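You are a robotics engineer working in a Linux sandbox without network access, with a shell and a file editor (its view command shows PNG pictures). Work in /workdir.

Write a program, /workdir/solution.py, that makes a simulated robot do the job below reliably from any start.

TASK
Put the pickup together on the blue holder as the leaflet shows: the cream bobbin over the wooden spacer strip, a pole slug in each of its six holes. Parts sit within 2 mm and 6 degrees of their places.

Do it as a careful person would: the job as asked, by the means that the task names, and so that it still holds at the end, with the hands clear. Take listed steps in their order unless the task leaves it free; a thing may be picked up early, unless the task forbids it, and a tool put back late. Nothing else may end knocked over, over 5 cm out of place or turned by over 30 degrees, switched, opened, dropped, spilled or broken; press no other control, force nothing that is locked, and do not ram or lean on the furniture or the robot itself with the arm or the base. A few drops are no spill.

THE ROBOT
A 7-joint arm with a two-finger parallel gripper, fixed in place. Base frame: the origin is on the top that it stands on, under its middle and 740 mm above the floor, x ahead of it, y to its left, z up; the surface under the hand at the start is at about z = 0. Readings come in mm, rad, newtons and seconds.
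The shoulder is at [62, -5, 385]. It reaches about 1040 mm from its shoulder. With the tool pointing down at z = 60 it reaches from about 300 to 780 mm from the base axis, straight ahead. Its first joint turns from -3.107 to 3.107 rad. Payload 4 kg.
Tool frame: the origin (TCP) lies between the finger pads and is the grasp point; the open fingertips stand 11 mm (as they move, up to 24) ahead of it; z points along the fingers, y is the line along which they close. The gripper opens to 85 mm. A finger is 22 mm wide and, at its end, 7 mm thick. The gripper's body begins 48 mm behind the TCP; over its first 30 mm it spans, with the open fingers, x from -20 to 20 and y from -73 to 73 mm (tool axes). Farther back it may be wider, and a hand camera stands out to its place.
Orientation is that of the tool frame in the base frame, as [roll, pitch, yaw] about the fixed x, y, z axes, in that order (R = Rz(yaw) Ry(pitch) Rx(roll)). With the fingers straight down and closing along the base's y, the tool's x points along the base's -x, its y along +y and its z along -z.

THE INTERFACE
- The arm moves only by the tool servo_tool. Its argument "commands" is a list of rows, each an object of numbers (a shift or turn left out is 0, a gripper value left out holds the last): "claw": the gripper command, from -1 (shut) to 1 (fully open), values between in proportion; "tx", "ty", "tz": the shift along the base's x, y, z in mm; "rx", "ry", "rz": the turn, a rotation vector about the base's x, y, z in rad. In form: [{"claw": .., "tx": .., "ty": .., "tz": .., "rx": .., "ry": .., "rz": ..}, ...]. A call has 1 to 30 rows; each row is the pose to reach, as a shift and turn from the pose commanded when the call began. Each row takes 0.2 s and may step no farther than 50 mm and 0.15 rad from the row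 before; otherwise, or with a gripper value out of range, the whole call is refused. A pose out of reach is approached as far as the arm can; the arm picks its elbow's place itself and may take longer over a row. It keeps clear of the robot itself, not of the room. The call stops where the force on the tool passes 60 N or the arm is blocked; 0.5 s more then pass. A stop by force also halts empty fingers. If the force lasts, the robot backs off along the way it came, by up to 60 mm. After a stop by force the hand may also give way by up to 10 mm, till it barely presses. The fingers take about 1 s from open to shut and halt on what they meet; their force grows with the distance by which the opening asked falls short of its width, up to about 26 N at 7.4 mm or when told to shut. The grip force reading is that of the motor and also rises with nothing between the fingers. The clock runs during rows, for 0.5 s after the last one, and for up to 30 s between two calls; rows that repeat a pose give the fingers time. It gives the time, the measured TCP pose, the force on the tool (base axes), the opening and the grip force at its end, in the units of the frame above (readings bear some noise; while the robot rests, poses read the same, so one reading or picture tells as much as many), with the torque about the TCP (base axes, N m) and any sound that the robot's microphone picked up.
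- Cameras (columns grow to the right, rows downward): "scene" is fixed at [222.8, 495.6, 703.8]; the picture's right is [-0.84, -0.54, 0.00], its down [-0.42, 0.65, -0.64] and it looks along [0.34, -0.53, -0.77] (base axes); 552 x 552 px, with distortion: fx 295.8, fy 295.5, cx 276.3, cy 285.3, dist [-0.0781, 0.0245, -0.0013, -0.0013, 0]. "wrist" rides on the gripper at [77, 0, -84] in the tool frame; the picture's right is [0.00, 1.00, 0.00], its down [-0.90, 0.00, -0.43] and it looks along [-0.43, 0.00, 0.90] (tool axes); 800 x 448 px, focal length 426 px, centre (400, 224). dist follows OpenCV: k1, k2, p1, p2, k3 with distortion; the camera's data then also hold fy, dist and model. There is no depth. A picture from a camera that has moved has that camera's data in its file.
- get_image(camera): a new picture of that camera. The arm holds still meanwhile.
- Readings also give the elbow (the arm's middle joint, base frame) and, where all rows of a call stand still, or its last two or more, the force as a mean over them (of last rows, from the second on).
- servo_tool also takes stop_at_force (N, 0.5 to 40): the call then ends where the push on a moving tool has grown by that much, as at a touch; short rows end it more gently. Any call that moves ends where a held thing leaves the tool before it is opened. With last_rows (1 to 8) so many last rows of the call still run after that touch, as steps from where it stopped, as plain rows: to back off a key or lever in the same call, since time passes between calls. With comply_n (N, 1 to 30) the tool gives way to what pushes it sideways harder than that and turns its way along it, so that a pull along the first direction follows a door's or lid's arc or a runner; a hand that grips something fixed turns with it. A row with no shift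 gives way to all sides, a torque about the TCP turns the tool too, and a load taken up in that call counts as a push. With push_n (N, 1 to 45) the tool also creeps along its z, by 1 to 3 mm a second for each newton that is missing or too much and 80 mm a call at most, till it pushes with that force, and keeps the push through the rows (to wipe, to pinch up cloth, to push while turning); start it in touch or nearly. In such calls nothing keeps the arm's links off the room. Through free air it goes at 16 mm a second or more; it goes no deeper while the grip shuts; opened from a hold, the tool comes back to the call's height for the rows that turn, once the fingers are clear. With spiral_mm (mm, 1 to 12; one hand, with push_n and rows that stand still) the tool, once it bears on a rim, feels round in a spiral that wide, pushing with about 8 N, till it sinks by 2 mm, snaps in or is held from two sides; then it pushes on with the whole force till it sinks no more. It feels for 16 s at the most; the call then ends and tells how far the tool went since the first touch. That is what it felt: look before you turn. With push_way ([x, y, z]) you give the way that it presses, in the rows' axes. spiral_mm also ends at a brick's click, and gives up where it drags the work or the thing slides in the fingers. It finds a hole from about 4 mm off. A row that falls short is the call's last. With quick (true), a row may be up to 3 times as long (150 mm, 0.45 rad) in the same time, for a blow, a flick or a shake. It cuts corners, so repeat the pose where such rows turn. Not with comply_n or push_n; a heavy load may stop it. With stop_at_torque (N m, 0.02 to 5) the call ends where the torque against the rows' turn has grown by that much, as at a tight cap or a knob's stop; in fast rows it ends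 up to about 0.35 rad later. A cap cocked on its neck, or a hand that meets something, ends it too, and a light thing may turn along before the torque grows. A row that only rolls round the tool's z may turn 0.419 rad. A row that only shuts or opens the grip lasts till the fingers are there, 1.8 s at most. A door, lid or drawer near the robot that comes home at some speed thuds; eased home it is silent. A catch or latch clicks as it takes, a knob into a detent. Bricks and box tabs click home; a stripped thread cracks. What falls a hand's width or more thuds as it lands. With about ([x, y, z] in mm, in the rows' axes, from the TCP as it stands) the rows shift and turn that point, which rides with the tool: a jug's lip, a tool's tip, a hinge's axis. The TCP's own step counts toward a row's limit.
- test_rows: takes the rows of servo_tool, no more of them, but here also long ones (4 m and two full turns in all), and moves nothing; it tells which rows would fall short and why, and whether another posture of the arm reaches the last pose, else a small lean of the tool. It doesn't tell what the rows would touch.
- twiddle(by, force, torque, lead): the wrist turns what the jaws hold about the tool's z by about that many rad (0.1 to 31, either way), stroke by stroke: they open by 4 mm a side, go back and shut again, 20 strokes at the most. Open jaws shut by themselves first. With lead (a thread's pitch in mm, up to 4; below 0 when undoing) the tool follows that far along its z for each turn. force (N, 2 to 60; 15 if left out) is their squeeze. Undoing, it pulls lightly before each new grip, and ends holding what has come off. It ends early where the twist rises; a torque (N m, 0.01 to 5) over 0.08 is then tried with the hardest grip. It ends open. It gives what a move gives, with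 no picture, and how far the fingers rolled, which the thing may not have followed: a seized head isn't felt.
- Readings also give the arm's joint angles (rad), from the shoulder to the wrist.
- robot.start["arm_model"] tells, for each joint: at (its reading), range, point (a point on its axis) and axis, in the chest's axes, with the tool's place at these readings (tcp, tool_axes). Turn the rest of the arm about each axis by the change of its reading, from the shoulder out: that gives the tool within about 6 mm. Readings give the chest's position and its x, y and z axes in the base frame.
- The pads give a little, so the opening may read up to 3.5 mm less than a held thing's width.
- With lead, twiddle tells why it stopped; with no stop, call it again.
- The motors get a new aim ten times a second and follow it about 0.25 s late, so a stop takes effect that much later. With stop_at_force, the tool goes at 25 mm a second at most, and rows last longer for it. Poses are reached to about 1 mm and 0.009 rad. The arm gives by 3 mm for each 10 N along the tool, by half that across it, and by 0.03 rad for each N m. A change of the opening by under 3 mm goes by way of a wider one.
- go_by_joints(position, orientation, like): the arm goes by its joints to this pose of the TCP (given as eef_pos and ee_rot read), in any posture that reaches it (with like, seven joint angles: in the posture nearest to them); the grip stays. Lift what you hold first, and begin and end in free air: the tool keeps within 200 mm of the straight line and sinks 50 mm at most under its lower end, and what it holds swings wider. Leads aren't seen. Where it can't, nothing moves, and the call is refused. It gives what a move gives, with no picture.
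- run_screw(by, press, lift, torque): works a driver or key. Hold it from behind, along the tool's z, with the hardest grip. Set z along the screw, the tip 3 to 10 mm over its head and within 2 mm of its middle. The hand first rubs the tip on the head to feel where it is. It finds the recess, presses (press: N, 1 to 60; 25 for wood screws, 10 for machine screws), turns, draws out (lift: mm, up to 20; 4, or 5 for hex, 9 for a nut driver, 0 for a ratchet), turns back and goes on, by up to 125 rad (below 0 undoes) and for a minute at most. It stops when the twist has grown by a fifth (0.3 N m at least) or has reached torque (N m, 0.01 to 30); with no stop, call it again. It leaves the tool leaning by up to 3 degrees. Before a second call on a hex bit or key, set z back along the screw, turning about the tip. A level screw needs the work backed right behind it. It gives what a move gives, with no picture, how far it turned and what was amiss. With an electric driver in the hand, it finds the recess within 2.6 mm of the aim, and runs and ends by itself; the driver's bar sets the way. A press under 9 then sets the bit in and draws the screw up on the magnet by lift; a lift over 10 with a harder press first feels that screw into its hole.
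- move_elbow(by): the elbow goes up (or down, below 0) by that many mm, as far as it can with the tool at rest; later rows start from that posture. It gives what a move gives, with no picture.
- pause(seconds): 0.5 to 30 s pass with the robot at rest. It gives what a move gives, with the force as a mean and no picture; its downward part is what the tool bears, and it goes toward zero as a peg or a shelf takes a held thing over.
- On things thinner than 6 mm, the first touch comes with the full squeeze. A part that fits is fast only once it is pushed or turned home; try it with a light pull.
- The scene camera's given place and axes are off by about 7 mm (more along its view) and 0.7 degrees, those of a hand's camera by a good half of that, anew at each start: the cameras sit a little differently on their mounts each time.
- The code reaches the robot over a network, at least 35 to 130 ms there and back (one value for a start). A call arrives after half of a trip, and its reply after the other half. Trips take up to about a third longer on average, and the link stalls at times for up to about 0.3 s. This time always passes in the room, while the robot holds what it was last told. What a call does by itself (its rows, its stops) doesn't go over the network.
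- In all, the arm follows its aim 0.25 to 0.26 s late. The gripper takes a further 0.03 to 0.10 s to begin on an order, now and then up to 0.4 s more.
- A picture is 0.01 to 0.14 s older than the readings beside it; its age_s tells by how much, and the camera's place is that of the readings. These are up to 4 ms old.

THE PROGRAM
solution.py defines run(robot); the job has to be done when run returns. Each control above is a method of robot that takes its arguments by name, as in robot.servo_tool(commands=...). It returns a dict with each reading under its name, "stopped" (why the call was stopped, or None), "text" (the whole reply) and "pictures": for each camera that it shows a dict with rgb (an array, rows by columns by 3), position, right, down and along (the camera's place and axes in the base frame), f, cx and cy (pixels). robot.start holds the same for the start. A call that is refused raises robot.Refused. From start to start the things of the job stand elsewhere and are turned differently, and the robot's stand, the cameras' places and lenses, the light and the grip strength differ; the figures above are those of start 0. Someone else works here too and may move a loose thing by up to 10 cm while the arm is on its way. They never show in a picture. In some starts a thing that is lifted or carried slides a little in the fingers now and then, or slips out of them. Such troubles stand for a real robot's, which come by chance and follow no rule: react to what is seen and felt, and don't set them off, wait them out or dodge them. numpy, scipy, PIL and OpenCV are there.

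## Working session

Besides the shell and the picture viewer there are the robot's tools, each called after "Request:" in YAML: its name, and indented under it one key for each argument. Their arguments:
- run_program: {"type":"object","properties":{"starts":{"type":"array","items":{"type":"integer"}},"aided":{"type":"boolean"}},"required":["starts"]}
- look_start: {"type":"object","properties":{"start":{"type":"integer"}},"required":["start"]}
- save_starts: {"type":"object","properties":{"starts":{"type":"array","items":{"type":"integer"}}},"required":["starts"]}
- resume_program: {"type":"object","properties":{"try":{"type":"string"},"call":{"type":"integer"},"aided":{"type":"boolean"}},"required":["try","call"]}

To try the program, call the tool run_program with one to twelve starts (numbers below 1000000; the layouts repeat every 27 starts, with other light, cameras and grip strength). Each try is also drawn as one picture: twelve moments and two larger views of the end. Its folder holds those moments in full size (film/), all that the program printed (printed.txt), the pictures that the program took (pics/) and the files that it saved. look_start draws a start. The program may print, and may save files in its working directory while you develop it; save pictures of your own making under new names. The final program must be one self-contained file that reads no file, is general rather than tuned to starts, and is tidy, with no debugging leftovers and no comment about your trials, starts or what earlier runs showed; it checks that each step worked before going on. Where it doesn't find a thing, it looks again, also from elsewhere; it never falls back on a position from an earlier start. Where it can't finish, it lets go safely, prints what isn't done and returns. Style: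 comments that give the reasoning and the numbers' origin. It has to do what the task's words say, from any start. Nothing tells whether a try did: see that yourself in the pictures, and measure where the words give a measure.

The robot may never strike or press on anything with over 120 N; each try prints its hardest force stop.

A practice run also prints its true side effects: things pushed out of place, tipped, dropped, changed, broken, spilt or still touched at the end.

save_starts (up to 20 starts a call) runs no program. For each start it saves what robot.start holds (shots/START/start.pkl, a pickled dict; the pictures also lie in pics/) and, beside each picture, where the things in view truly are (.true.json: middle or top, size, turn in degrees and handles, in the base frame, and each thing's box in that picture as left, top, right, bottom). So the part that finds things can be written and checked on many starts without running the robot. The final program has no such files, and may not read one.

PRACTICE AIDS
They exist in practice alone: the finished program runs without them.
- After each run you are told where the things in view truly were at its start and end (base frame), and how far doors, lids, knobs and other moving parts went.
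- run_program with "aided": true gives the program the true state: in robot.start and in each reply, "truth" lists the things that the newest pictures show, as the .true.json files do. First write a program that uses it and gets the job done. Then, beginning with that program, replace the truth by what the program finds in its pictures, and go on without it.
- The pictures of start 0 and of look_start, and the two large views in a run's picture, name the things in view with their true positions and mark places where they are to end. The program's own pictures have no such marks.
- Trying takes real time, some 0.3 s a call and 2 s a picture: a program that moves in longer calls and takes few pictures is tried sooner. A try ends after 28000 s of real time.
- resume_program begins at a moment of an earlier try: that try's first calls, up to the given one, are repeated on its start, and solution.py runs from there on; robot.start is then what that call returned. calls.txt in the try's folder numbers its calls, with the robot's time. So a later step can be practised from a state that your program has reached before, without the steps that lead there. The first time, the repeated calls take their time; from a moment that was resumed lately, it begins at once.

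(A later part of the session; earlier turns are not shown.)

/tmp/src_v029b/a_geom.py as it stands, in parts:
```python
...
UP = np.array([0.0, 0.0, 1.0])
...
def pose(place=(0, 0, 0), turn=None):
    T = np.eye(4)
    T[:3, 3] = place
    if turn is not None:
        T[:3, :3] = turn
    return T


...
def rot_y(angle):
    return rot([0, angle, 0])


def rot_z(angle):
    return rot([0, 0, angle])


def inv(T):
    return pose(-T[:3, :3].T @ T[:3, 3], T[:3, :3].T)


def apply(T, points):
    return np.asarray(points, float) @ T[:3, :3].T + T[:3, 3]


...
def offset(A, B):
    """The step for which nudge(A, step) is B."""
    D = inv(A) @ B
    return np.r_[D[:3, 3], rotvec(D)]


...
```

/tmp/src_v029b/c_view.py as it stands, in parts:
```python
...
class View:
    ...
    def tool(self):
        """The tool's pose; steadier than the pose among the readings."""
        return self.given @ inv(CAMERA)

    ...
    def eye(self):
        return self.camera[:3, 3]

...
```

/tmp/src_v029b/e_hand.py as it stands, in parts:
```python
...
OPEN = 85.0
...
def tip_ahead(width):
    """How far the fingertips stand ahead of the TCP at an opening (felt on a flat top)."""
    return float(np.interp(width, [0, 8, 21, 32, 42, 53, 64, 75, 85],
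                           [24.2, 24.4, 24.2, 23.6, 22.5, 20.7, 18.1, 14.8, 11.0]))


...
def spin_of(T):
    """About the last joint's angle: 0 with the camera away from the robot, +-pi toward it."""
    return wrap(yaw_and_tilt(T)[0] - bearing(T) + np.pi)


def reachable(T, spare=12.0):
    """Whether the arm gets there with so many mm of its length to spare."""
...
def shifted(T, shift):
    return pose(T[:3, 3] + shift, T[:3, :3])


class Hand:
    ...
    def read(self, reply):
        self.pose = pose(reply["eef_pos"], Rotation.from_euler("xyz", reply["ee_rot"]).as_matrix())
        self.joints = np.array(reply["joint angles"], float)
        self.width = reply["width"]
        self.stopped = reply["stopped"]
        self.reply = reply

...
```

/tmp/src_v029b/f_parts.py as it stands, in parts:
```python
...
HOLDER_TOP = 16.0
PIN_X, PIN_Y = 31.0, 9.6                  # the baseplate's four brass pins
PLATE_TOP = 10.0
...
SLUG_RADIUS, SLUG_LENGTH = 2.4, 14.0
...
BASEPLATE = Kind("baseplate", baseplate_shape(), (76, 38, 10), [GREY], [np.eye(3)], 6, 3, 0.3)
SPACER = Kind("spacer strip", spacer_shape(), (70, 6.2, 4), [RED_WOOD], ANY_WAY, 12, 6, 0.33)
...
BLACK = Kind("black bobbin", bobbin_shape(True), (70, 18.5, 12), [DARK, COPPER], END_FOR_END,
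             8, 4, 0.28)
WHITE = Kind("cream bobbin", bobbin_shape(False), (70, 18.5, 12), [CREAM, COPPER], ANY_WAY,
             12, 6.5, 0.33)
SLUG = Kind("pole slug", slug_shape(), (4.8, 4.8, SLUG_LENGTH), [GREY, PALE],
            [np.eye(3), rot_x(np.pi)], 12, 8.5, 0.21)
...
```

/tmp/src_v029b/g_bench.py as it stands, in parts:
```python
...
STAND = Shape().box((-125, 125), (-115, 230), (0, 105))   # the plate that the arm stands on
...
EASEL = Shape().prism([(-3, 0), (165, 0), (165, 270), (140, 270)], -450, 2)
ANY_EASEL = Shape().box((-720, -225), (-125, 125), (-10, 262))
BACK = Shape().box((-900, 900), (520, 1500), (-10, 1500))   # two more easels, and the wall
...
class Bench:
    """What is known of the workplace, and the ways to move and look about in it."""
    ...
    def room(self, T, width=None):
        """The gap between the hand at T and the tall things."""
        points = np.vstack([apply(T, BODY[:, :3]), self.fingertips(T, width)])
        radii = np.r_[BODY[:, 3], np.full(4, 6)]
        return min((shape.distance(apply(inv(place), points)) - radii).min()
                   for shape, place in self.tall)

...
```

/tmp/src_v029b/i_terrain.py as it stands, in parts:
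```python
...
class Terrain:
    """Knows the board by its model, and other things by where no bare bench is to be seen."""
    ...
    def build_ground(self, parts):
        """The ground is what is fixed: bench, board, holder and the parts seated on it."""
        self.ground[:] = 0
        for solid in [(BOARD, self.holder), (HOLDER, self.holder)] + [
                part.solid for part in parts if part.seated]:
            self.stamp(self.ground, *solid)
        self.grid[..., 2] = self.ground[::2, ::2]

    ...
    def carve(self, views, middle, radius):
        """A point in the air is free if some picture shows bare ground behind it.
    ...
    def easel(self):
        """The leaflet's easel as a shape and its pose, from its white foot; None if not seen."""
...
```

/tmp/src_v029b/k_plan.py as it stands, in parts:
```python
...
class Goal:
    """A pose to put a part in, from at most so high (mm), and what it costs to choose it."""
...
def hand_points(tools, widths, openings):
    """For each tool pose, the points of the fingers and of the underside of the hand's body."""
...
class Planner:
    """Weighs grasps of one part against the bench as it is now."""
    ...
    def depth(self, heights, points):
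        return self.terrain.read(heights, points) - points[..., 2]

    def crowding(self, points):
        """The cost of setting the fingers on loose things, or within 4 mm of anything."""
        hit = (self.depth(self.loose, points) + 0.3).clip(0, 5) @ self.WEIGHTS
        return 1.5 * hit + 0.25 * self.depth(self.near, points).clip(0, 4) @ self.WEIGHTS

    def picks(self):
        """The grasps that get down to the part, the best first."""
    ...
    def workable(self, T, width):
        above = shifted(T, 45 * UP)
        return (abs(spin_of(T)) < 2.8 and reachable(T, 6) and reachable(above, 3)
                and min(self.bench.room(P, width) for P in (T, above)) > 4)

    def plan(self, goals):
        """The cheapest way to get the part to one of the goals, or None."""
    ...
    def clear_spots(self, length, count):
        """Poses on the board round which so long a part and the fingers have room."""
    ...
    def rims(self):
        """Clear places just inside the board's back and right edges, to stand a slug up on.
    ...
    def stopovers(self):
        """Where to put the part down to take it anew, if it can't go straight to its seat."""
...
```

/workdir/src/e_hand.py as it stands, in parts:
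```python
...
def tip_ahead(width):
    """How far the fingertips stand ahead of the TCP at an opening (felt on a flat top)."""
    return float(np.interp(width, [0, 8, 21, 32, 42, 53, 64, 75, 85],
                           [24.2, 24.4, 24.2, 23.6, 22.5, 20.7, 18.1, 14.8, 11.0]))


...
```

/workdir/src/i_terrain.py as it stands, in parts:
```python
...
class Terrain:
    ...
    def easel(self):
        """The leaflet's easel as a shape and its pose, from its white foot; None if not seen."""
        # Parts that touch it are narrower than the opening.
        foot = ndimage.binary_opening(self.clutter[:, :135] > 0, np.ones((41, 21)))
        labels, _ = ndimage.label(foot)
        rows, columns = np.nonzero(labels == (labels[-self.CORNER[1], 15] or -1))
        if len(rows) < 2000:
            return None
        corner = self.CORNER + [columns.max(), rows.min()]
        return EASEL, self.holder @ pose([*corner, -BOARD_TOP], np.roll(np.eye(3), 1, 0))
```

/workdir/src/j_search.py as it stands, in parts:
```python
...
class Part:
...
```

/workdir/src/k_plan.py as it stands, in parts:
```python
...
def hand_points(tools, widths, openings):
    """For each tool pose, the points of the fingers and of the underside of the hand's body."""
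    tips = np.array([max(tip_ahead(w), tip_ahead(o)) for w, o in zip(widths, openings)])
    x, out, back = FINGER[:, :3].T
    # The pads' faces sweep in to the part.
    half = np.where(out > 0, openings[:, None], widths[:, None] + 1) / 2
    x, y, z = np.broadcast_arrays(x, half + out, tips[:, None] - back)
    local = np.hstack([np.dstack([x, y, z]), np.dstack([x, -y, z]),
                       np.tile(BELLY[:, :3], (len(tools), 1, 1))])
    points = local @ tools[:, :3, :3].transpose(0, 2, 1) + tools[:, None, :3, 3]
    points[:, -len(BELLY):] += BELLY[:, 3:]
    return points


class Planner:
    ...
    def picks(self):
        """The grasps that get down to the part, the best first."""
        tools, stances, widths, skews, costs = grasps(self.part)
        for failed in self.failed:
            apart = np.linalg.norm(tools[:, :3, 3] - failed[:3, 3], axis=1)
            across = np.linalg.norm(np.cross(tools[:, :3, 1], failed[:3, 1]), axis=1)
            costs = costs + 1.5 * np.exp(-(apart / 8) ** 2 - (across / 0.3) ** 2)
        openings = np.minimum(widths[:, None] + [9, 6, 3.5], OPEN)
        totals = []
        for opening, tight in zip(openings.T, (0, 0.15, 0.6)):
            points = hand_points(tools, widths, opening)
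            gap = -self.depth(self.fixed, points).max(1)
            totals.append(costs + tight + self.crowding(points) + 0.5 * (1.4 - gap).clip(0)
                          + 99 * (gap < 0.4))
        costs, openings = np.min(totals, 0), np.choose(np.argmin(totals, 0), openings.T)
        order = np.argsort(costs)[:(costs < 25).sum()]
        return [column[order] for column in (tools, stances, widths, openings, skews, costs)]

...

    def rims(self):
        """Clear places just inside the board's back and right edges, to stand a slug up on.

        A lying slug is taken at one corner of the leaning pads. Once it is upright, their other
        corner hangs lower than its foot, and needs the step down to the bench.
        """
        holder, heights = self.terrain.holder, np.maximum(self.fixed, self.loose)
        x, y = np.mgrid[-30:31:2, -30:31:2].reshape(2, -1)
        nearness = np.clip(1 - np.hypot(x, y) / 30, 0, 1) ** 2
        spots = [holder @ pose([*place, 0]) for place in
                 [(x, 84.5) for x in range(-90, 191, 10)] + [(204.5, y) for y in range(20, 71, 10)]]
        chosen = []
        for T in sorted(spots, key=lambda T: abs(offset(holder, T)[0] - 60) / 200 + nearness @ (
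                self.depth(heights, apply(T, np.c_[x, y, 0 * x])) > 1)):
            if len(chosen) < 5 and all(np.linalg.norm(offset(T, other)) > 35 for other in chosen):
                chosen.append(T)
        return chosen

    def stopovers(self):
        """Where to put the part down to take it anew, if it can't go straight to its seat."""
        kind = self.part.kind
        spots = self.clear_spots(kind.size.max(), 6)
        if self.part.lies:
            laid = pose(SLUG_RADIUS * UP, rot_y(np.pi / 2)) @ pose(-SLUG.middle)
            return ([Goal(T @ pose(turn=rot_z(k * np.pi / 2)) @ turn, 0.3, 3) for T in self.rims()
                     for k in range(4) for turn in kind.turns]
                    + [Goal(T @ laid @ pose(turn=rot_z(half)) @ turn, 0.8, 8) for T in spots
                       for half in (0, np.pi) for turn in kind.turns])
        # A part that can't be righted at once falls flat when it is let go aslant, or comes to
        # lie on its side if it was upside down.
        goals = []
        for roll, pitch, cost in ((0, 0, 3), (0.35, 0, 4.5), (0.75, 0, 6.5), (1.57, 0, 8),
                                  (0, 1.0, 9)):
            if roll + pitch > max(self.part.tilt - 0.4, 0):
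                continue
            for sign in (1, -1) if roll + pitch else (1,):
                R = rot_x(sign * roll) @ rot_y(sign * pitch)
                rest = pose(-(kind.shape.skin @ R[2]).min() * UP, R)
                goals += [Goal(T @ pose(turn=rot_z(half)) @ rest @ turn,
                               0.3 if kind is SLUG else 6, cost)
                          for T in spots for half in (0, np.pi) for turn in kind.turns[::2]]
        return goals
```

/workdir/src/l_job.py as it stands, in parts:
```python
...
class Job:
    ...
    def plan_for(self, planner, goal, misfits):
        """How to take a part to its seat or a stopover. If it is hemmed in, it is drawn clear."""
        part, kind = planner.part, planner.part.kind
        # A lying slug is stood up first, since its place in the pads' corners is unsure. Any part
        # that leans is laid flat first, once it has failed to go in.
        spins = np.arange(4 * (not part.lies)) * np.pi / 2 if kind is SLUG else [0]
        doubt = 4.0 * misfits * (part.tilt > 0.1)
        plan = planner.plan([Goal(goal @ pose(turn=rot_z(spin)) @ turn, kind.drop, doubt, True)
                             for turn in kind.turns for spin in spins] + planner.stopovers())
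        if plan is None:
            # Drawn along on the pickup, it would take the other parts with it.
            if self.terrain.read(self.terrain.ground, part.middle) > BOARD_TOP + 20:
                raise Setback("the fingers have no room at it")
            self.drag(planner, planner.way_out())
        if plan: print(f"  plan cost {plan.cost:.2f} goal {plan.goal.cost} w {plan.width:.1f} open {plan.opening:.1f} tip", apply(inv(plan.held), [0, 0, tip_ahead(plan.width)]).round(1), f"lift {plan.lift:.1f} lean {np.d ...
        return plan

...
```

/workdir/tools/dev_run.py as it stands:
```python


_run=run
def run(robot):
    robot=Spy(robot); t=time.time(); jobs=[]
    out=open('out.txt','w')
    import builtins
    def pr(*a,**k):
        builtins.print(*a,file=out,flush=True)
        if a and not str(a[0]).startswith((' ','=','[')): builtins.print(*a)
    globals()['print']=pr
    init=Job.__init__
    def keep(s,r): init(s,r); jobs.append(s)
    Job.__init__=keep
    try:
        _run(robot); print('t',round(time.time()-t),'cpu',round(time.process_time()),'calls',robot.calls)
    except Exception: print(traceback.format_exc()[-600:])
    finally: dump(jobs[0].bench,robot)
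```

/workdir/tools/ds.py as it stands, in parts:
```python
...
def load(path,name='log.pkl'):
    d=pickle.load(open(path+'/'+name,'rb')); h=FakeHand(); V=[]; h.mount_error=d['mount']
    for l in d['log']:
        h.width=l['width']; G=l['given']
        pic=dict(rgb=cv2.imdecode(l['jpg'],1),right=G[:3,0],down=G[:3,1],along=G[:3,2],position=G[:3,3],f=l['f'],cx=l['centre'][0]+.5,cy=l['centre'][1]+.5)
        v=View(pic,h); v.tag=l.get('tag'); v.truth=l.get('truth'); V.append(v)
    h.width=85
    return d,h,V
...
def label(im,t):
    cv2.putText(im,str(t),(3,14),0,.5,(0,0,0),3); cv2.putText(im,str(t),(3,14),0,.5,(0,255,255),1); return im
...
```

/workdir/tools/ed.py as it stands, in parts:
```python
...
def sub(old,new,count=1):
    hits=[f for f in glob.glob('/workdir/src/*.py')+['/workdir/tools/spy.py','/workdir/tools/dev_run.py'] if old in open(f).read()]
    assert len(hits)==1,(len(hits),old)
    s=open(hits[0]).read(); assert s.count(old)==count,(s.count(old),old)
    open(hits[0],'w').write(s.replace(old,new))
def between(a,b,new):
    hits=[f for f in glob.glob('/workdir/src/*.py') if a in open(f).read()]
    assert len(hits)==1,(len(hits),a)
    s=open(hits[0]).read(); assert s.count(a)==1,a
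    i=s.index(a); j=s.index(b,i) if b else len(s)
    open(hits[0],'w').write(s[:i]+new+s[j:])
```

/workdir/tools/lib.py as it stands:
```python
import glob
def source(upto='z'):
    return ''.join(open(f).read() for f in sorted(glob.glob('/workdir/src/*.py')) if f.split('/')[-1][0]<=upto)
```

View /workdir/runs/030_start23/film.png

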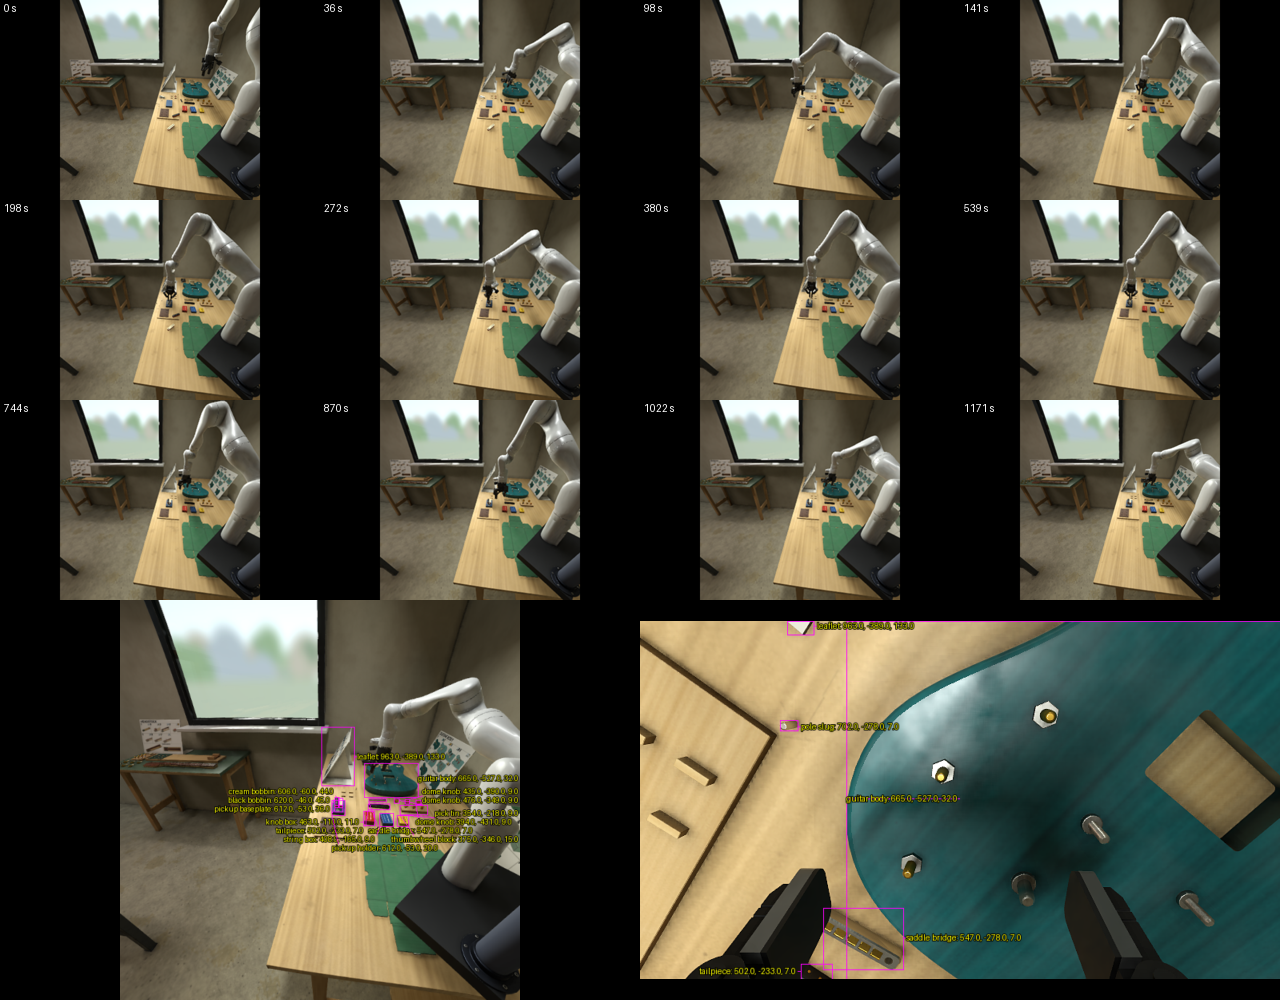

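```bash
cd /workdir; cat > tools/state.py <<'EOF'
# state.py: rebuild a Job-like state offline from a log
exec(open('/workdir/tools/ds.py').read())
import resource
def state(run,upto=None):
    d,h,V=load('runs/'+run); H=d['holder']
    b=Bench.__new__(Bench); b.hand=h; b.holder=H; b.tall=[(STAND,np.eye(4)),(BACK,H),(ANY_EASEL,H)]
    first=int([l for l in open('runs/'+run+'/out.txt') if l.startswith('==')][0].split('call')[1].split()[0])
    views=[v for v in V if v.tag<=first]
    t=Terrain(H,views); b.tall[-1]=t.easel() or b.tall[-1]
    return d,h,V,b,t,views
def built(H):
    P=H@pose([0,0,HOLDER_TOP]); parts=[Part(BASEPLATE,P,1),Part(SPACER,P@pose([0,PIN_Y,PLATE_TOP]),1),Part(BLACK,P@pose([0,-PIN_Y,PLATE_TOP+4]),1),Part(WHITE,P@pose([0,PIN_Y,PLATE_TOP+4]),1)]
    for p in parts: p.seated=True
    return parts
EOF
cat > /tmp/s23.py <<'EOF'
exec(open('/workdir/tools/state.py').read())
d,h,V,b,t,views=state('030_start23'); H=d['holder']
parts=built(H); t.build_ground(parts)
s=Part(SLUG,pose([702,-278,0]),1); parts.append(s)
print(apply(inv(H),s.middle), b.tall[-1][1][:3,3], apply(inv(H),b.tall[-1][1][:3,3]))
t.carve(V[-3:],s.middle,75)
pl=Planner(b,t,s,parts,[])
p=pl.picks(); print(len(p[0]), p[5][:5])
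print('spin',np.mean([abs(spin_of(T))<2.8 for T in p[0]]),'reach',np.mean([reachable(T,6) and reachable(shifted(T,45*UP),3) for T in p[0]]),'room',np.percentile([b.room(T,10) for T in p[0]],[0,50,90,100]))
print('work',sum(pl.workable(T,w) for T,w in zip(p[0],p[3])))
im=np.clip(np.maximum(t.clutter,t.ground)*5,0,255).astype(np.uint8); cv2.imwrite('pics/m.png',im[::-1])
print(resource.getrusage(0).ru_maxrss/1e3)
EOF
python3 /tmp/s23.py
```

```text
[-223.2    95.45   -1.39] [611.58 -52.72   8.39] [0. 0. 0.]
7498 [0.68 0.68 0.68 0.68 0.68]
spin 0.9198452920778875 reach 0.6308348893038144 room [-127.32  -64.04  -40.27  -13.71]
work 0
952.256
```

View /workdir/pics/m.png

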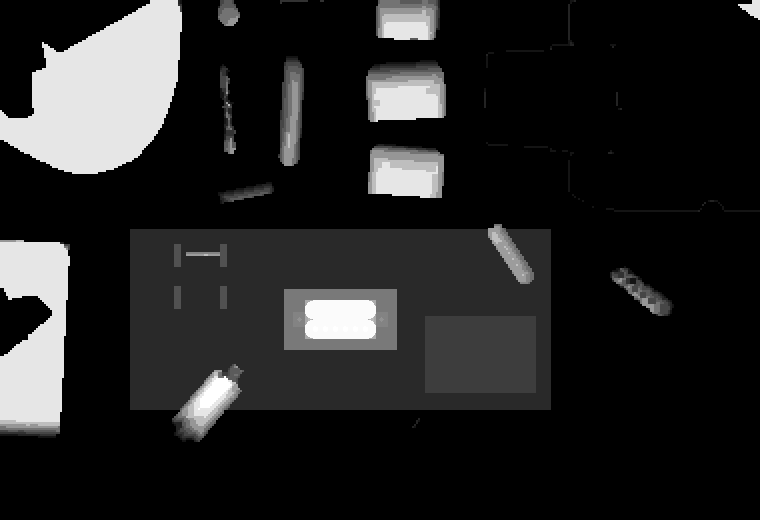

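```bash
cd /workdir; cat src/h_holder.py; python3 - <<'EOF'
import json,glob,numpy as np
for s in range(27):
    T={}
    for f in glob.glob(f'shots/{s}/pics/*.true.json'):
        j=json.load(open(f)); j=j if isinstance(j,list) else j.get('things',j)
        for t in j: T[t['name']]=t
    if 'leaflet' in T and 'pickup holder' in T:
        h,l=T['pickup holder'],T['leaflet']; k=[k for k in h if 'turn' in k or 'yaw' in k][0]; a=np.radians(h[k]); c=np.subtract(l['centre'],h['centre'])
        print(s,round(c[0]*np.cos(a)+c[1]*np.sin(a)),round(-c[0]*np.sin(a)+c[1]*np.cos(a)),round((l[k]-h[k]+180)%360-180),l['size'],end=' | ')
EOF
```

```text
# ---------------------------------------------------------------------------------------------
# Finding the holder, and calibrating the hand camera on it.
# ---------------------------------------------------------------------------------------------

def blobs(mask, least):
    """The pixels (column, row) of each connected patch of a mask that has at least so many."""
    labels, _ = ndimage.label(mask)
    for label, box in enumerate(ndimage.find_objects(labels), 1):
        rows, columns = np.nonzero(labels[box] == label)
        if len(rows) >= least:
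            yield np.c_[columns + box[1].start, rows + box[0].start]


def on_level(eye, rays, z):
    """Where rays from an eye meet the height z."""
    return eye + rays * ((z - eye[2]) / np.minimum(rays[..., 2:], -0.05))


def bluish(rgb, glare=False):
    """Blue paint; unlike the teal guitar, it has less green than blue. Glare bleaches it to grey,
    while wood keeps under 0.8 of blue to its red."""
    red, green, blue = np.moveaxis(cv2.blur(rgb.astype(np.float32), (3, 3)) + 5, 2, 0)
    if glare:
        return (blue > 0.92 * red) & (blue > 0.96 * green)
    return (blue > 1.12 * red) & (blue > 1.04 * green)


def frame_of(points):
    """Middle, length, width and direction of the least rectangle round points, from above."""
    middle, (a, b), angle = cv2.minAreaRect(points[:, :2].astype(np.float32))
    return np.array(middle), max(a, b), min(a, b), np.radians(angle + 90 * (b > a))


def blue_places(picture):
    """Where the scene camera shows blue on the bench, the likeliest for the holder first."""
    axes = np.array([picture["right"], picture["down"], picture["along"]], float)
    places = []
    for pixels in (*blobs(bluish(picture["rgb"]), 60), *blobs(bluish(picture["rgb"], True), 60)):
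        local = np.c_[(pixels - [picture["cx"], picture["cy"]]) / picture["f"],
                      np.ones(len(pixels))]
        points = on_level(np.array(picture["position"], float), unit(local @ axes), 20)
        middle, length, width, _ = frame_of(points)
        new = all(np.linalg.norm(middle - place[:2]) > 60 for _, place in places)
        ahead = middle[0] > 200 and np.linalg.norm(middle) < 750
        if new and ahead and 60 < length < 150 and 35 < width < 95:
            places.append((abs(length - 112) + abs(width - 60), np.r_[middle, 20]))
    return [place for _, place in sorted(places, key=lambda p: p[0])]


def holder_in(view):
    """The holder's pose if a picture shows it, with the brown rack on its +x side."""
    eye, best = view.camera[:3, 3], (0.3, None)
    for pixels in (*blobs(bluish(view.rgb), 600), *blobs(bluish(view.rgb, True), 600)):
        middle, length, width, angle = frame_of(on_level(eye, view.rays(pixels), 20))
        if not (95 < length < 140 and 50 < width < 90):
            continue
        for turn in (angle, angle + np.pi):
            T = fit(HOLDER, pose([*middle, BOARD_TOP], rot_z(turn)), [view], (10, 8, 6, 4, 3, 2),
                    spread=[20, 20, 3, 0.005, 0.005, 0.2])
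            rack, _ = view.project(apply(T, [(x, y, 4) for x in (95, 120, 160, 185)
                                             for y in (-65, -35, -5)]))
            board, _ = view.project(apply(T, [(-x, -y, 0) for x in (75, 95, 140, 185)
                                              for y in (-40, 0, 45)]))
            if min(view.inside(rack).sum(), view.inside(board).sum()) < 4:
                continue
            rack, board = (np.median(sample(view.image, p[view.inside(p)]), 0)
                           for p in (rack, board))
            # The rack is brown: much darker than the board, and unlike the fingers not grey.
            if rack[1] < 0.75 * board[1] and rack[0] > 1.1 * rack[2]:
                best = max(best, (match(HOLDER, T, [view]), T), key=lambda b: b[0])
    return best[1]


def find_holder(bench, scene):
    """Looks from high up at whatever is blue, and round the place where the hand began.

    The walls aren't known yet, so that the hand goes nowhere else. Turning the camera over a
    place shows all within 400 mm of it.
    """
    hand = bench.hand
    places = blue_places(scene)[:2] + [hand.pose[:3, 3] * [1, 1, 0]]
    for spins in ((1.5, 0.3), (-0.9, -2.1, 2.4)):
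        for place in places:
            for spin in spins:
                yaw = bench.yaw_for(place, spin * np.sign(hand.robot.start["joint angles"][6]))
                view = bench.look_at(place, 440, slanted(yaw, 0.15), yaw, (0, -40), HIGH)
                T = holder_in(view) if view else None
                if T is not None:
                    return pose([*T[:2, 3], BOARD_TOP], rot_z(heading(T)))
    raise Setback("the blue holder was not found")


def calibrate_on_holder(bench, views, reaches):
    # The holder stands level, and its height is known from the touch.
    bench.holder = calibrate(bench.hand, HOLDER, bench.holder, views, reaches,
                             [20, 20, 0.02, 1e-4, 1e-4, 0.1])


def measure_holder(bench):
    """Pictures from all round, near and far, tell the mount's error; a touch tells the height."""
    hand, side = bench.hand, np.sign(bench.hand.joints[6])
    top, views = apply(bench.holder, [0, 0, HOLDER_TOP]), []
    for spin, far, slant, pixel in ((2.3, 300, 0.1, (-210, -100)), (1.4, 185, 0.0, (140, -40)),
                                    (0.5, 200, 0.6, (-140, -40)), (-0.5, 300, 0.1, (210, -100)),
                                    (-1.4, 185, 0.0, (-140, -40)), (-2.3, 190, 0.55, (70, -40))):
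        yaw = bench.yaw_for(top, side * spin)
        views += filter(None, [bench.look_at(top, far, slanted(yaw, slant), yaw, pixel)])
    calibrate_on_holder(bench, views, (24, 20, 16, 12, 8, 6, 4, 3, 2, 2))
    hand.grip(0)
    yaw = min((heading(bench.holder) + k * np.pi / 2 for k in range(4)),
              key=lambda y: abs(wrap(y - bench.yaw_for(top, -side * 1.7))))
    bench.travel(pose(apply(bench.holder, [0, 0, HOLDER_TOP + tip_ahead(0) + 8]), tool_turn(yaw)))
    if not hand.feel(-16 * UP):
        raise Setback("the holder's top was not felt")
    views.append(hand.look())
    bench.holder[2, 3] = hand.pose[2, 3] - tip_ahead(0) - HOLDER_TOP
    hand.go(shifted(hand.pose, 40 * UP))
    views.append(hand.look())
    hand.grip(OPEN)
    calibrate_on_holder(bench, views, (6, 4, 3, 2, 2, 1.5, 1.5))
    return views


def survey(bench, wide=False):
    """Pictures of the board and a hand's width round it, each place from several sides."""
    side, views = np.sign(bench.hand.joints[6]), []
    lanes = ((145, 1.7, 1), (35, 0, -1), (-75, -1.7, 1))
    xs = (-205, -110, -15, 80, 175, 270)
    if wide:
        lanes = ((240, 1.7, 1), (135, 0.6, -1), (30, -0.6, 1), (-75, -1.7, -1))
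        xs = (-250, -160, -65, 30, 125, 220, 320)
    for y, spin, sense in lanes:
        for x in xs[::sense]:
            point = apply(bench.holder, [x, y, 0])
            yaw = bench.yaw_for(point, side * spin)
            views.append(bench.look_at(point, 245, slanted(yaw, 0.15), yaw, (0, -40)))
    return [view for view in views if view]


def look_round(bench, place, radius):
    """Pictures of a place and of what is within a radius of it and a little more."""
    start = yaw_and_tilt(bench.hand.pose)[0]
    views = [bench.look_at(place + rot_z(start + k * np.pi / 3) @ [radius, 0, 0], 240,
                           slanted(start, 0.15)) for k in range(6)]
    return [view for view in views if view]
```

```bash
cd /workdir; cat tools/ed.py; python3 - <<'EOF'
exec(open('tools/ed.py').read())
EOF
cat > /tmp/s17.py <<'EOF'
exec(open('/workdir/tools/state.py').read())
import tracemalloc
d,h,V,b,t,views=state('030_start17'); H=d['holder']
parts=built(H); t.build_ground(parts)
t.carve([v for v in V if 480<v.tag<700 and v.width>80],H[:3,3],700)
R=rot_z(0)@rot_y(np.pi/2)
tr=[q for v in V[-1:] for q in v.truth if q['name']=='pole slug']; print([q for q in tr if q['tilt']>80])
for yaw in np.arange(4)*np.pi/4:
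    R=rot_z(yaw)@rot_y(np.pi/2)
    s=Part(SLUG,pose(np.array([612,-145,11])-R@SLUG.middle,R),1)
    pl=Planner(b,t,s,parts+[s],[])
    tracemalloc.start(); t0=time.time()
    p=pl.picks(); lean_=np.degrees(np.arccos(-p[0][:,2,2].clip(-1,1))); steep=(lean_>30)&(p[2]<6)
    print(yaw,len(p[0]),'steep',steep.sum(),p[5][steep][:3],lean_[steep][:3],'work',sum(pl.workable(T,w) for T,w in zip(p[0][steep],p[3][steep])),time.time()-t0,tracemalloc.get_traced_memory()[1]/1e6); tracemalloc.stop()
    t0=time.time(); q=pl.plan(pl.stopovers()); print('  plan',q.cost,q.goal.cost,apply(inv(H),q.goal.pose[:3,3]),np.degrees(np.arccos(-q.tool[2,2])),time.time()-t0)
print([apply(inv(H),T[:3,3]).round() for T in pl.rims()], b.tall[-1][0] is EASEL)
im=np.clip(np.maximum(t.clutter,t.ground)*5,0,255).astype(np.uint8); cv2.imwrite('pics/m.png',im[::-1])
EOF
python3 /tmp/s17.py
```

```text
import glob
def sub(old,new,count=1):
    hits=[f for f in glob.glob('/workdir/src/*.py')+['/workdir/tools/spy.py','/workdir/tools/dev_run.py'] if old in open(f).read()]
    assert len(hits)==1,(len(hits),old)
    s=open(hits[0]).read(); assert s.count(old)==count,(s.count(old),old)
    open(hits[0],'w').write(s.replace(old,new))
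def between(a,b,new):
    hits=[f for f in glob.glob('/workdir/src/*.py') if a in open(f).read()]
    assert len(hits)==1,(len(hits),a)
    s=open(hits[0]).read(); assert s.count(a)==1,a
    i=s.index(a); j=s.index(b,i) if b else len(s)
    open(hits[0],'w').write(s[:i]+new+s[j:])
[{'name': 'pole slug', 'centre': [612.0, -145.0, 11.0], 'size': [5.0, 5.0, 14.0], 'yaw': 0.0, 'tilt': 90, 'foot_top_z': [8.0, 15.0]}]
0.0 1251 steep 74 [3.39 3.39 3.41] [35. 35. 35.] work 29 6.368980169296265 450.913898
  plan 9.121483716198382 3 [140.   84.5  14. ] 45.00000000001229 3.0522379875183105
0.7853981633974483 1196 steep 43 [3.39 3.39 3.41] [35. 35. 35.] work 43 6.152369976043701 450.832243
  plan 7.478758895756771 3 [140.   84.5  14. ] 51.999999999992774 3.026254892349243
1.5707963267948966 1330 steep 36 [3.39 3.41 3.41] [35. 35. 35.] work 36 5.866014242172241 450.868291
  plan 7.55273370772022 3 [60.  84.5 14. ] 57.9999999999778 3.1075656414031982
2.356194490192345 1256 steep 33 [3.41 3.41 3.49] [35. 35. 35.] work 4 5.738973379135132 450.832243
  plan 9.319836333521215 8 [-69.95  69.95   2.4 ] 8.103207011311657e-05 3.06953763961792
[array([60., 84.,  0.]), array([20., 84.,  0.]), array([100.,  84.,   0.]), array([-20.,  84.,   0.]), array([140.,  84.,   0.])] True
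```

```bash
cd /workdir; cp -r src /tmp/src_v030; python3 - <<'EOF'
exec(open('tools/ed.py').read())
sub('''    return float(np.interp(width, [0, 8, 21, 32, 42, 53, 64, 75, 85],
                           [24.2, 24.4, 24.2, 23.6, 22.5, 20.7, 18.1, 14.8, 11.0]))''',
'''    return np.interp(width, [0, 8, 21, 32, 42, 53, 64, 75, 85],
                     [24.2, 24.4, 24.2, 23.6, 22.5, 20.7, 18.1, 14.8, 11.0])''')
sub('''    tips = np.array([max(tip_ahead(w), tip_ahead(o)) for w, o in zip(widths, openings)])
''','''    tips = np.maximum(tip_ahead(widths), tip_ahead(openings))
''')
between('''        openings = np.minimum(widths[:, None] + [9, 6, 3.5], OPEN)''','''        order = np.argsort(costs)''',
'''        openings = np.minimum(widths[:, None] + [9, 6, 3.5], OPEN)
        totals = costs[:, None] + [0, 0.15, 0.6]
        for some in np.array_split(np.arange(len(tools)), len(tools) // 1000 + 1):
            for k in range(3):
                points = hand_points(tools[some], widths[some], openings[some, k])
                gap = -self.depth(self.fixed, points).max(1)
                totals[some, k] += (self.crowding(points) + 0.5 * (1.4 - gap).clip(0)
                                    + 99 * (gap < 0.4))
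        costs, openings = totals.min(1), np.choose(totals.argmin(1), openings.T)
''')
between('''    def rims(self):''','''    def stopovers(self):''','''    def rims(self):
        """Goals to stand a slug up: clear places just inside the board's back and right edges.

        A lying slug is taken at one corner of the leaning pads. Once it is upright, their other
        corner hangs lower than its foot, and needs the step down to the bench.
        """
        holder, heights = self.terrain.holder, np.maximum(self.fixed, self.loose)
        x, y = np.mgrid[-30:31:2, -30:31:2].reshape(2, -1)
        nearness = np.clip(1 - np.hypot(x, y) / 30, 0, 1) ** 2
        spots = [holder @ pose([*place, 0]) for place in
                 [(x, 84.5) for x in range(-90, 191, 10)] + [(204.5, y) for y in range(20, 71, 10)]]
        chosen = []
        for T in sorted(spots, key=lambda T: abs(offset(holder, T)[0] - 60) / 200 + nearness @ (
                self.depth(heights, apply(T, np.c_[x, y, 0 * x])) > 1)):
            if len(chosen) < 5 and all(np.linalg.norm(offset(T, other)) > 35 for other in chosen):
                chosen.append(T)
        return [Goal(T @ pose(turn=rot_z(k * np.pi / 2)) @ turn, 0.3, 3)
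                for T in chosen for k in range(4) for turn in SLUG.turns]

    def stand_up(self):
        """A plan for a lying slug: to a rim, or to lie where it can be stood up from."""
        rims, goals = self.rims(), []
        plan = self.plan(rims)
        # With nothing in the way, standing it up costs about 7.5.
        if plan and plan.cost < 10.5:
            return plan
        laid = pose(SLUG_RADIUS * UP, rot_y(np.pi / 2)) @ pose(-SLUG.middle)
        for T in self.clear_spots(SLUG_LENGTH, 8):
            later = copy(self)
            later.part = Part(SLUG, T @ laid, 1)
            next_plan = later.plan(rims)
            if next_plan:
                goals += [Goal(T @ laid @ pose(turn=rot_z(half)) @ turn, 0.8, next_plan.cost + 2)
                          for half in (0, np.pi) for turn in SLUG.turns]
        return self.plan(rims + goals)

''')
between('''        if self.part.lies:
            laid =''','''        # A part that can't be righted''','')
between('''        spins = np.arange(4 * (not part.lies))''','''        if plan is None:
            # Drawn along''','''        spins = np.arange(4 if kind is SLUG else 1) * np.pi / 2
        doubt = 4.0 * misfits * (part.tilt > 0.1)
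        seats = [Goal(goal @ pose(turn=rot_z(spin)) @ turn, kind.drop, doubt, True)
                 for turn in kind.turns for spin in spins]
        plan = planner.stand_up() if part.lies else planner.plan(seats + planner.stopovers())
''')
between('''        # Parts that touch it are narrower than the opening.''','''        corner = self.CORNER +''','''        # It lies left of the board and before the guitar. Parts are narrower than the opening.
        rows, columns = np.nonzero(ndimage.binary_opening(self.clutter[:300, :135] > 0,
                                                          np.ones((41, 21))))
        if len(rows) < 2000:
            return None
''')
EOF
head -20 src/a_geom.py; cat src/f_parts.py
```

```text
from contextlib import suppress
from functools import cached_property

import cv2
import numpy as np
from scipy import ndimage
from scipy.spatial.transform import Rotation

UP = np.array([0.0, 0.0, 1.0])


# ---------------------------------------------------------------------------------------------
# Poses are 4 x 4 matrices in mm.
# ---------------------------------------------------------------------------------------------

def pose(place=(0, 0, 0), turn=None):
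    T = np.eye(4)
    T[:3, 3] = place
    if turn is not None:
        T[:3, :3] = turn


# ---------------------------------------------------------------------------------------------
# The parts. All sizes were measured with the hand camera, by fitting these models to close
# pictures from several sides. Each part's origin is the middle of its underside, x its long way.
# ---------------------------------------------------------------------------------------------

BOARD_TOP = 8.7
HOLDER_TOP = 16.0
PIN_X, PIN_Y = 31.0, 9.6                  # the baseplate's four brass pins
PLATE_TOP = 10.0
HOLE_XS = 10.0 * (np.arange(6) - 2.5)     # a bobbin's poles
SLUG_RADIUS, SLUG_LENGTH = 2.4, 14.0


def holder_shape():
    # Its edges are bevelled, so that they show 0.3 mm inside the 112 x 60 mm block.
    shape = Shape(3.0).box((-55.7, 55.7), (-29.7, 29.7), (0, HOLDER_TOP), foot=0.5)
    for s in (1, -1):
        shape.peg(s * 41, 0, 1.9, (HOLDER_TOP, HOLDER_TOP + 5))
    return shape


def board_shape():
    """What is fixed round the holder, in its frame: board, brown rack and four wooden rests."""
    shape = Shape(6.0).box((-210, 210), (-90, 90), (-BOARD_TOP, 0), 0.3, 0)
    shape.box((85, 195), (-73, 3), (0, 4))
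    for x in (-163, -117):
        for y in (64, 22):
            shape.box((x - 3, x + 3), (y - 11, y + 11), (0, 8), 0.3, 0)
    return shape


def baseplate_shape():
    """The dark keeper bar lies on its -y side."""
    shape = Shape().box((-35.1, 35.1), (-18.9, 18.9), (PLATE_TOP - 1.5, PLATE_TOP))
    shape.box((-34.9, 34.9), (-12.7, -6.6), (PLATE_TOP, PLATE_TOP + 3.9))
    for s in (1, -1):
        shape.box((s * 35, s * 47.4), (-6.9, 6.9), (0, 1.9))
        shape.box((s * 33.5, s * 35), (-6.9, 6.9), (0, PLATE_TOP - 1.5), 0, 0)
        shape.ring(s * 41, 0, 1.9, 2.6)
        shape.box((s * 29, s * 32.5), (-4.9, 4.9), (PLATE_TOP, PLATE_TOP + 3), 0.6, 0.2)
        shape.peg(s * PIN_X, PIN_Y, 1.3, (PLATE_TOP, 21))
        shape.peg(s * PIN_X, -PIN_Y, 1.3, (PLATE_TOP + 3.9, 21))
    return shape


def spacer_shape():
    shape = Shape().box((-35, 35), (-3.1, 3.1), (0, 4))
    for s in (1, -1):
        shape.ring(s * PIN_X, 0, 4, 1.87).ring(s * PIN_X, 0, 0, 1.87, -1)
    return shape


def magnet_shape():
    return Shape().box((-27.95, 27.95), (-6, 6), (0, 3.9))


def bobbin_shape(screws):
    shape = Shape().stadium(26.65, 9.25, (11, 12)).stadium(26.65, 9.25, (0, 1), 0.5, 0.5)
    shape.stadium(26.65, 8.6, (1, 11), 0, 0, wall=1)
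    for z, face in ((12, 1), (0, -1)):
        for x in (PIN_X, -PIN_X):
            shape.ring(x, 0, z, 1.75, face, 0.4 if screws else 1)
        for x in HOLE_XS:
            if not screws:
                shape.ring(x, 0, z, 2.6, face)
            elif face > 0:
                shape.ring(x, 0, 13.4, 2.6).peg(x, 0, 2.4, (12, 13.3), wall=0)
    return shape


def slug_shape():
    shape = Shape(1.2).peg(0, 0, SLUG_RADIUS, (0.3, SLUG_LENGTH - 0.4))
    shape.ring(0, 0, SLUG_LENGTH - 0.3, 2.3, 1, height=SLUG_LENGTH)
    return shape.ring(0, 0, 0.3, 2.3, -1, height=SLUG_LENGTH)


class Kind:
    """What there is to know about a sort of part.

    tints: ranges of the colours it shows, as they differ from the wood's (see tints()).
    turns: the turns after which it is the same part. entry: how high over its seat it first can
    catch on something. drop: from how high it may be let go, being guided the rest of the way.
    least: the likeness (see likeness()) that close pictures give it, and not its look-alikes.
    """

    def __init__(self, name, shape, size, tints, turns, entry, drop, least):
        self.name, self.shape, self.size, self.tints = name, shape, np.array(size), tints
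        self.turns = [pose(self.middle - R @ self.middle, R) for R in turns]
        self.entry, self.drop, self.least = entry, drop, least

    @property
    def middle(self):
        return self.size[2] / 2 * UP


GREY = ((-0.3, -0.05), (-0.5, -0.09), (-1.2, 1))
PALE = ((-0.3, -0.01), (-0.5, -0.15), (-0.6, 1))        # a small grey spot, blurred with wood
DARK = ((-0.3, -0.03), (-0.5, -0.2), (-3, -0.5))
SHEEN = ((-0.3, -0.04), (-0.5, -0.12), (-3, -0.85))   # a dark face that mirrors the wood a little
SLATE = ((-0.3, -0.07), (-0.5, -0.2), (-0.5, -0.1))   # or the lamp
CREAM = ((-0.3, -0.06), (-0.3, -0.07), (0, 1))
RED_WOOD = ((0.3, 0.52), (-0.08, 0.15), (-1.1, -0.2))
GREEN = ((-0.75, -0.45), (-0.1, 0.1), (-3, 1))
COPPER = ((0.3, 1.2), (0.1, 1), (-2, 0.2))
END_FOR_END = [np.eye(3), rot_z(np.pi)]
ANY_WAY = END_FOR_END + [rot_x(np.pi), rot_y(np.pi)]

HOLDER, BOARD = holder_shape(), board_shape()
BASEPLATE = Kind("baseplate", baseplate_shape(), (76, 38, 10), [GREY], [np.eye(3)], 6, 3, 0.3)
SPACER = Kind("spacer strip", spacer_shape(), (70, 6.2, 4), [RED_WOOD], ANY_WAY, 12, 6, 0.33)
MAGNET = Kind("magnet", magnet_shape(), (56, 12, 3.9), [DARK, SHEEN, SLATE], ANY_WAY,
              4, 4.4, 0.42)
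BLACK = Kind("black bobbin", bobbin_shape(True), (70, 18.5, 12), [DARK, COPPER], END_FOR_END,
             8, 4, 0.28)
WHITE = Kind("cream bobbin", bobbin_shape(False), (70, 18.5, 12), [CREAM, COPPER], ANY_WAY,
             12, 6.5, 0.33)
SLUG = Kind("pole slug", slug_shape(), (4.8, 4.8, SLUG_LENGTH), [GREY, PALE],
            [np.eye(3), rot_x(np.pi)], 12, 8.5, 0.21)
HOLDER_KIND = Kind("holder", HOLDER, (112, 60, HOLDER_TOP), [], END_FOR_END, 0, 0, 0)
```

```bash
cd /workdir; python3 - <<'EOF'
exec(open('tools/ed.py').read())
between('''        # It lies left of the board and before the guitar.''','''        corner = self.CORNER +''','''        # It reaches in from the map's left, before the guitar. Parts that touch it are narrower
        # than the opening, and its print leaves holes.
        labels, _ = ndimage.label(ndimage.binary_opening(self.clutter[:300, :135] > 0,
                                                         np.ones((41, 21))))
        rows, columns = np.nonzero(np.isin(labels, labels[:, 15]) & (labels > 0))
        if len(rows) < 2000:
            return None
''')
sub('from contextlib import suppress\n','from contextlib import suppress\nfrom copy import copy\n')
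EOF
cat > /tmp/eas.py <<'EOF'
exec(open('/workdir/tools/state.py').read())
for f in sorted(glob.glob('runs/0[23]*/log.pkl')):
    run=f.split('/')[1]
    if run<'027': continue
    try: d,h,V,b,t,views=state(run)
    except Exception as e: print(run,'err',e); continue
    L=[q for q in d['truth'] if q['name']=='leaflet']
    print(run, b.tall[-1][0] is EASEL, apply(inv(b.holder),b.tall[-1][1][:3,3]).round(), apply(inv(b.holder),L[0]['centre']).round() if L else None, flush=True)
    del d,V,views
EOF
python3 /tmp/eas.py; sed -i 's/q=pl.plan(pl.stopovers())/q=pl.stand_up()/; s/print(\[apply(inv(H),T\[:3,3\]).*//' /tmp/s17.py; python3 /tmp/s17.py
```

```text
027_start15 True [-261.  -88.   -9.] [-474.   -3.  124.]
027_start22 True [-243. -110.   -9.] [-452.   -8.  124.]
027_start3 True [-269.  -82.   -9.] [-480.    8.  124.]
027_start4 True [-243.  -96.   -9.] [-454.   -8.  124.]
027_start5 True [-289. -114.   -9.] [-501.   -1.  124.]
029_start10 True [-233.  -94.   -9.] [-445.    8.  124.]
029_start13 True [-269. -106.   -9.] [-479.   -7.  124.]
029_start14 True [-247.  -90.   -9.] [-458.   11.  124.]
029_start15 True [-261.  -84.   -9.] [-474.   -2.  124.]
029_start7 True [-285. -112.   -9.] [-496.  -13.  125.]
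030_start11 True [-273. -132.   -9.] [-481.  -12.  124.]
030_start16 True [-267.  -74.   -9.] [-478.   14.  124.]
030_start17 True [-257.  -82.   -9.] [-466.   14.  124.]
030_start19 True [-241. -130.   -9.] [-450.  -19.  125.]
030_start20 True [-245.  -84.   -9.] [-458.    7.  124.]
030_start21 True [-261.  -70.   -9.] [-472.   16.  124.]
030_start23 True [-273. -116.   -9.] [-486.  -11.  125.]
030_start4 True [-243.  -98.   -9.] [-454.   -9.  124.]
[{'name': 'pole slug', 'centre': [612.0, -145.0, 11.0], 'size': [5.0, 5.0, 14.0], 'yaw': 0.0, 'tilt': 90, 'foot_top_z': [8.0, 15.0]}]
0.0 1251 steep 74 [3.39 3.39 3.41] [35. 35. 35.] work 29 3.812429666519165 25.853012
  plan 9.121483716198382 3 [140.   84.5  14. ] 45.00000000001229 2.2162928581237793
0.7853981633974483 1196 steep 43 [3.39 3.39 3.41] [35. 35. 35.] work 43 3.751142740249634 25.806746
  plan 7.478758895756771 3 [140.   84.5  14. ] 51.999999999992774 2.328059196472168
1.5707963267948966 1330 steep 36 [3.39 3.41 3.41] [35. 35. 35.] work 36 3.9137675762176514 25.808635
  plan 7.55273370772022 3 [60.  84.5 14. ] 57.9999999999778 2.2849905490875244
2.356194490192345 1256 steep 33 [3.41 3.41 3.49] [35. 35. 35.] work 4 3.6736960411071777 25.807285
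  plan 10.570013478670045 9.230599135457782 [78.  50.   2.4] 8.103207011311657e-05 24.01948595046997
```

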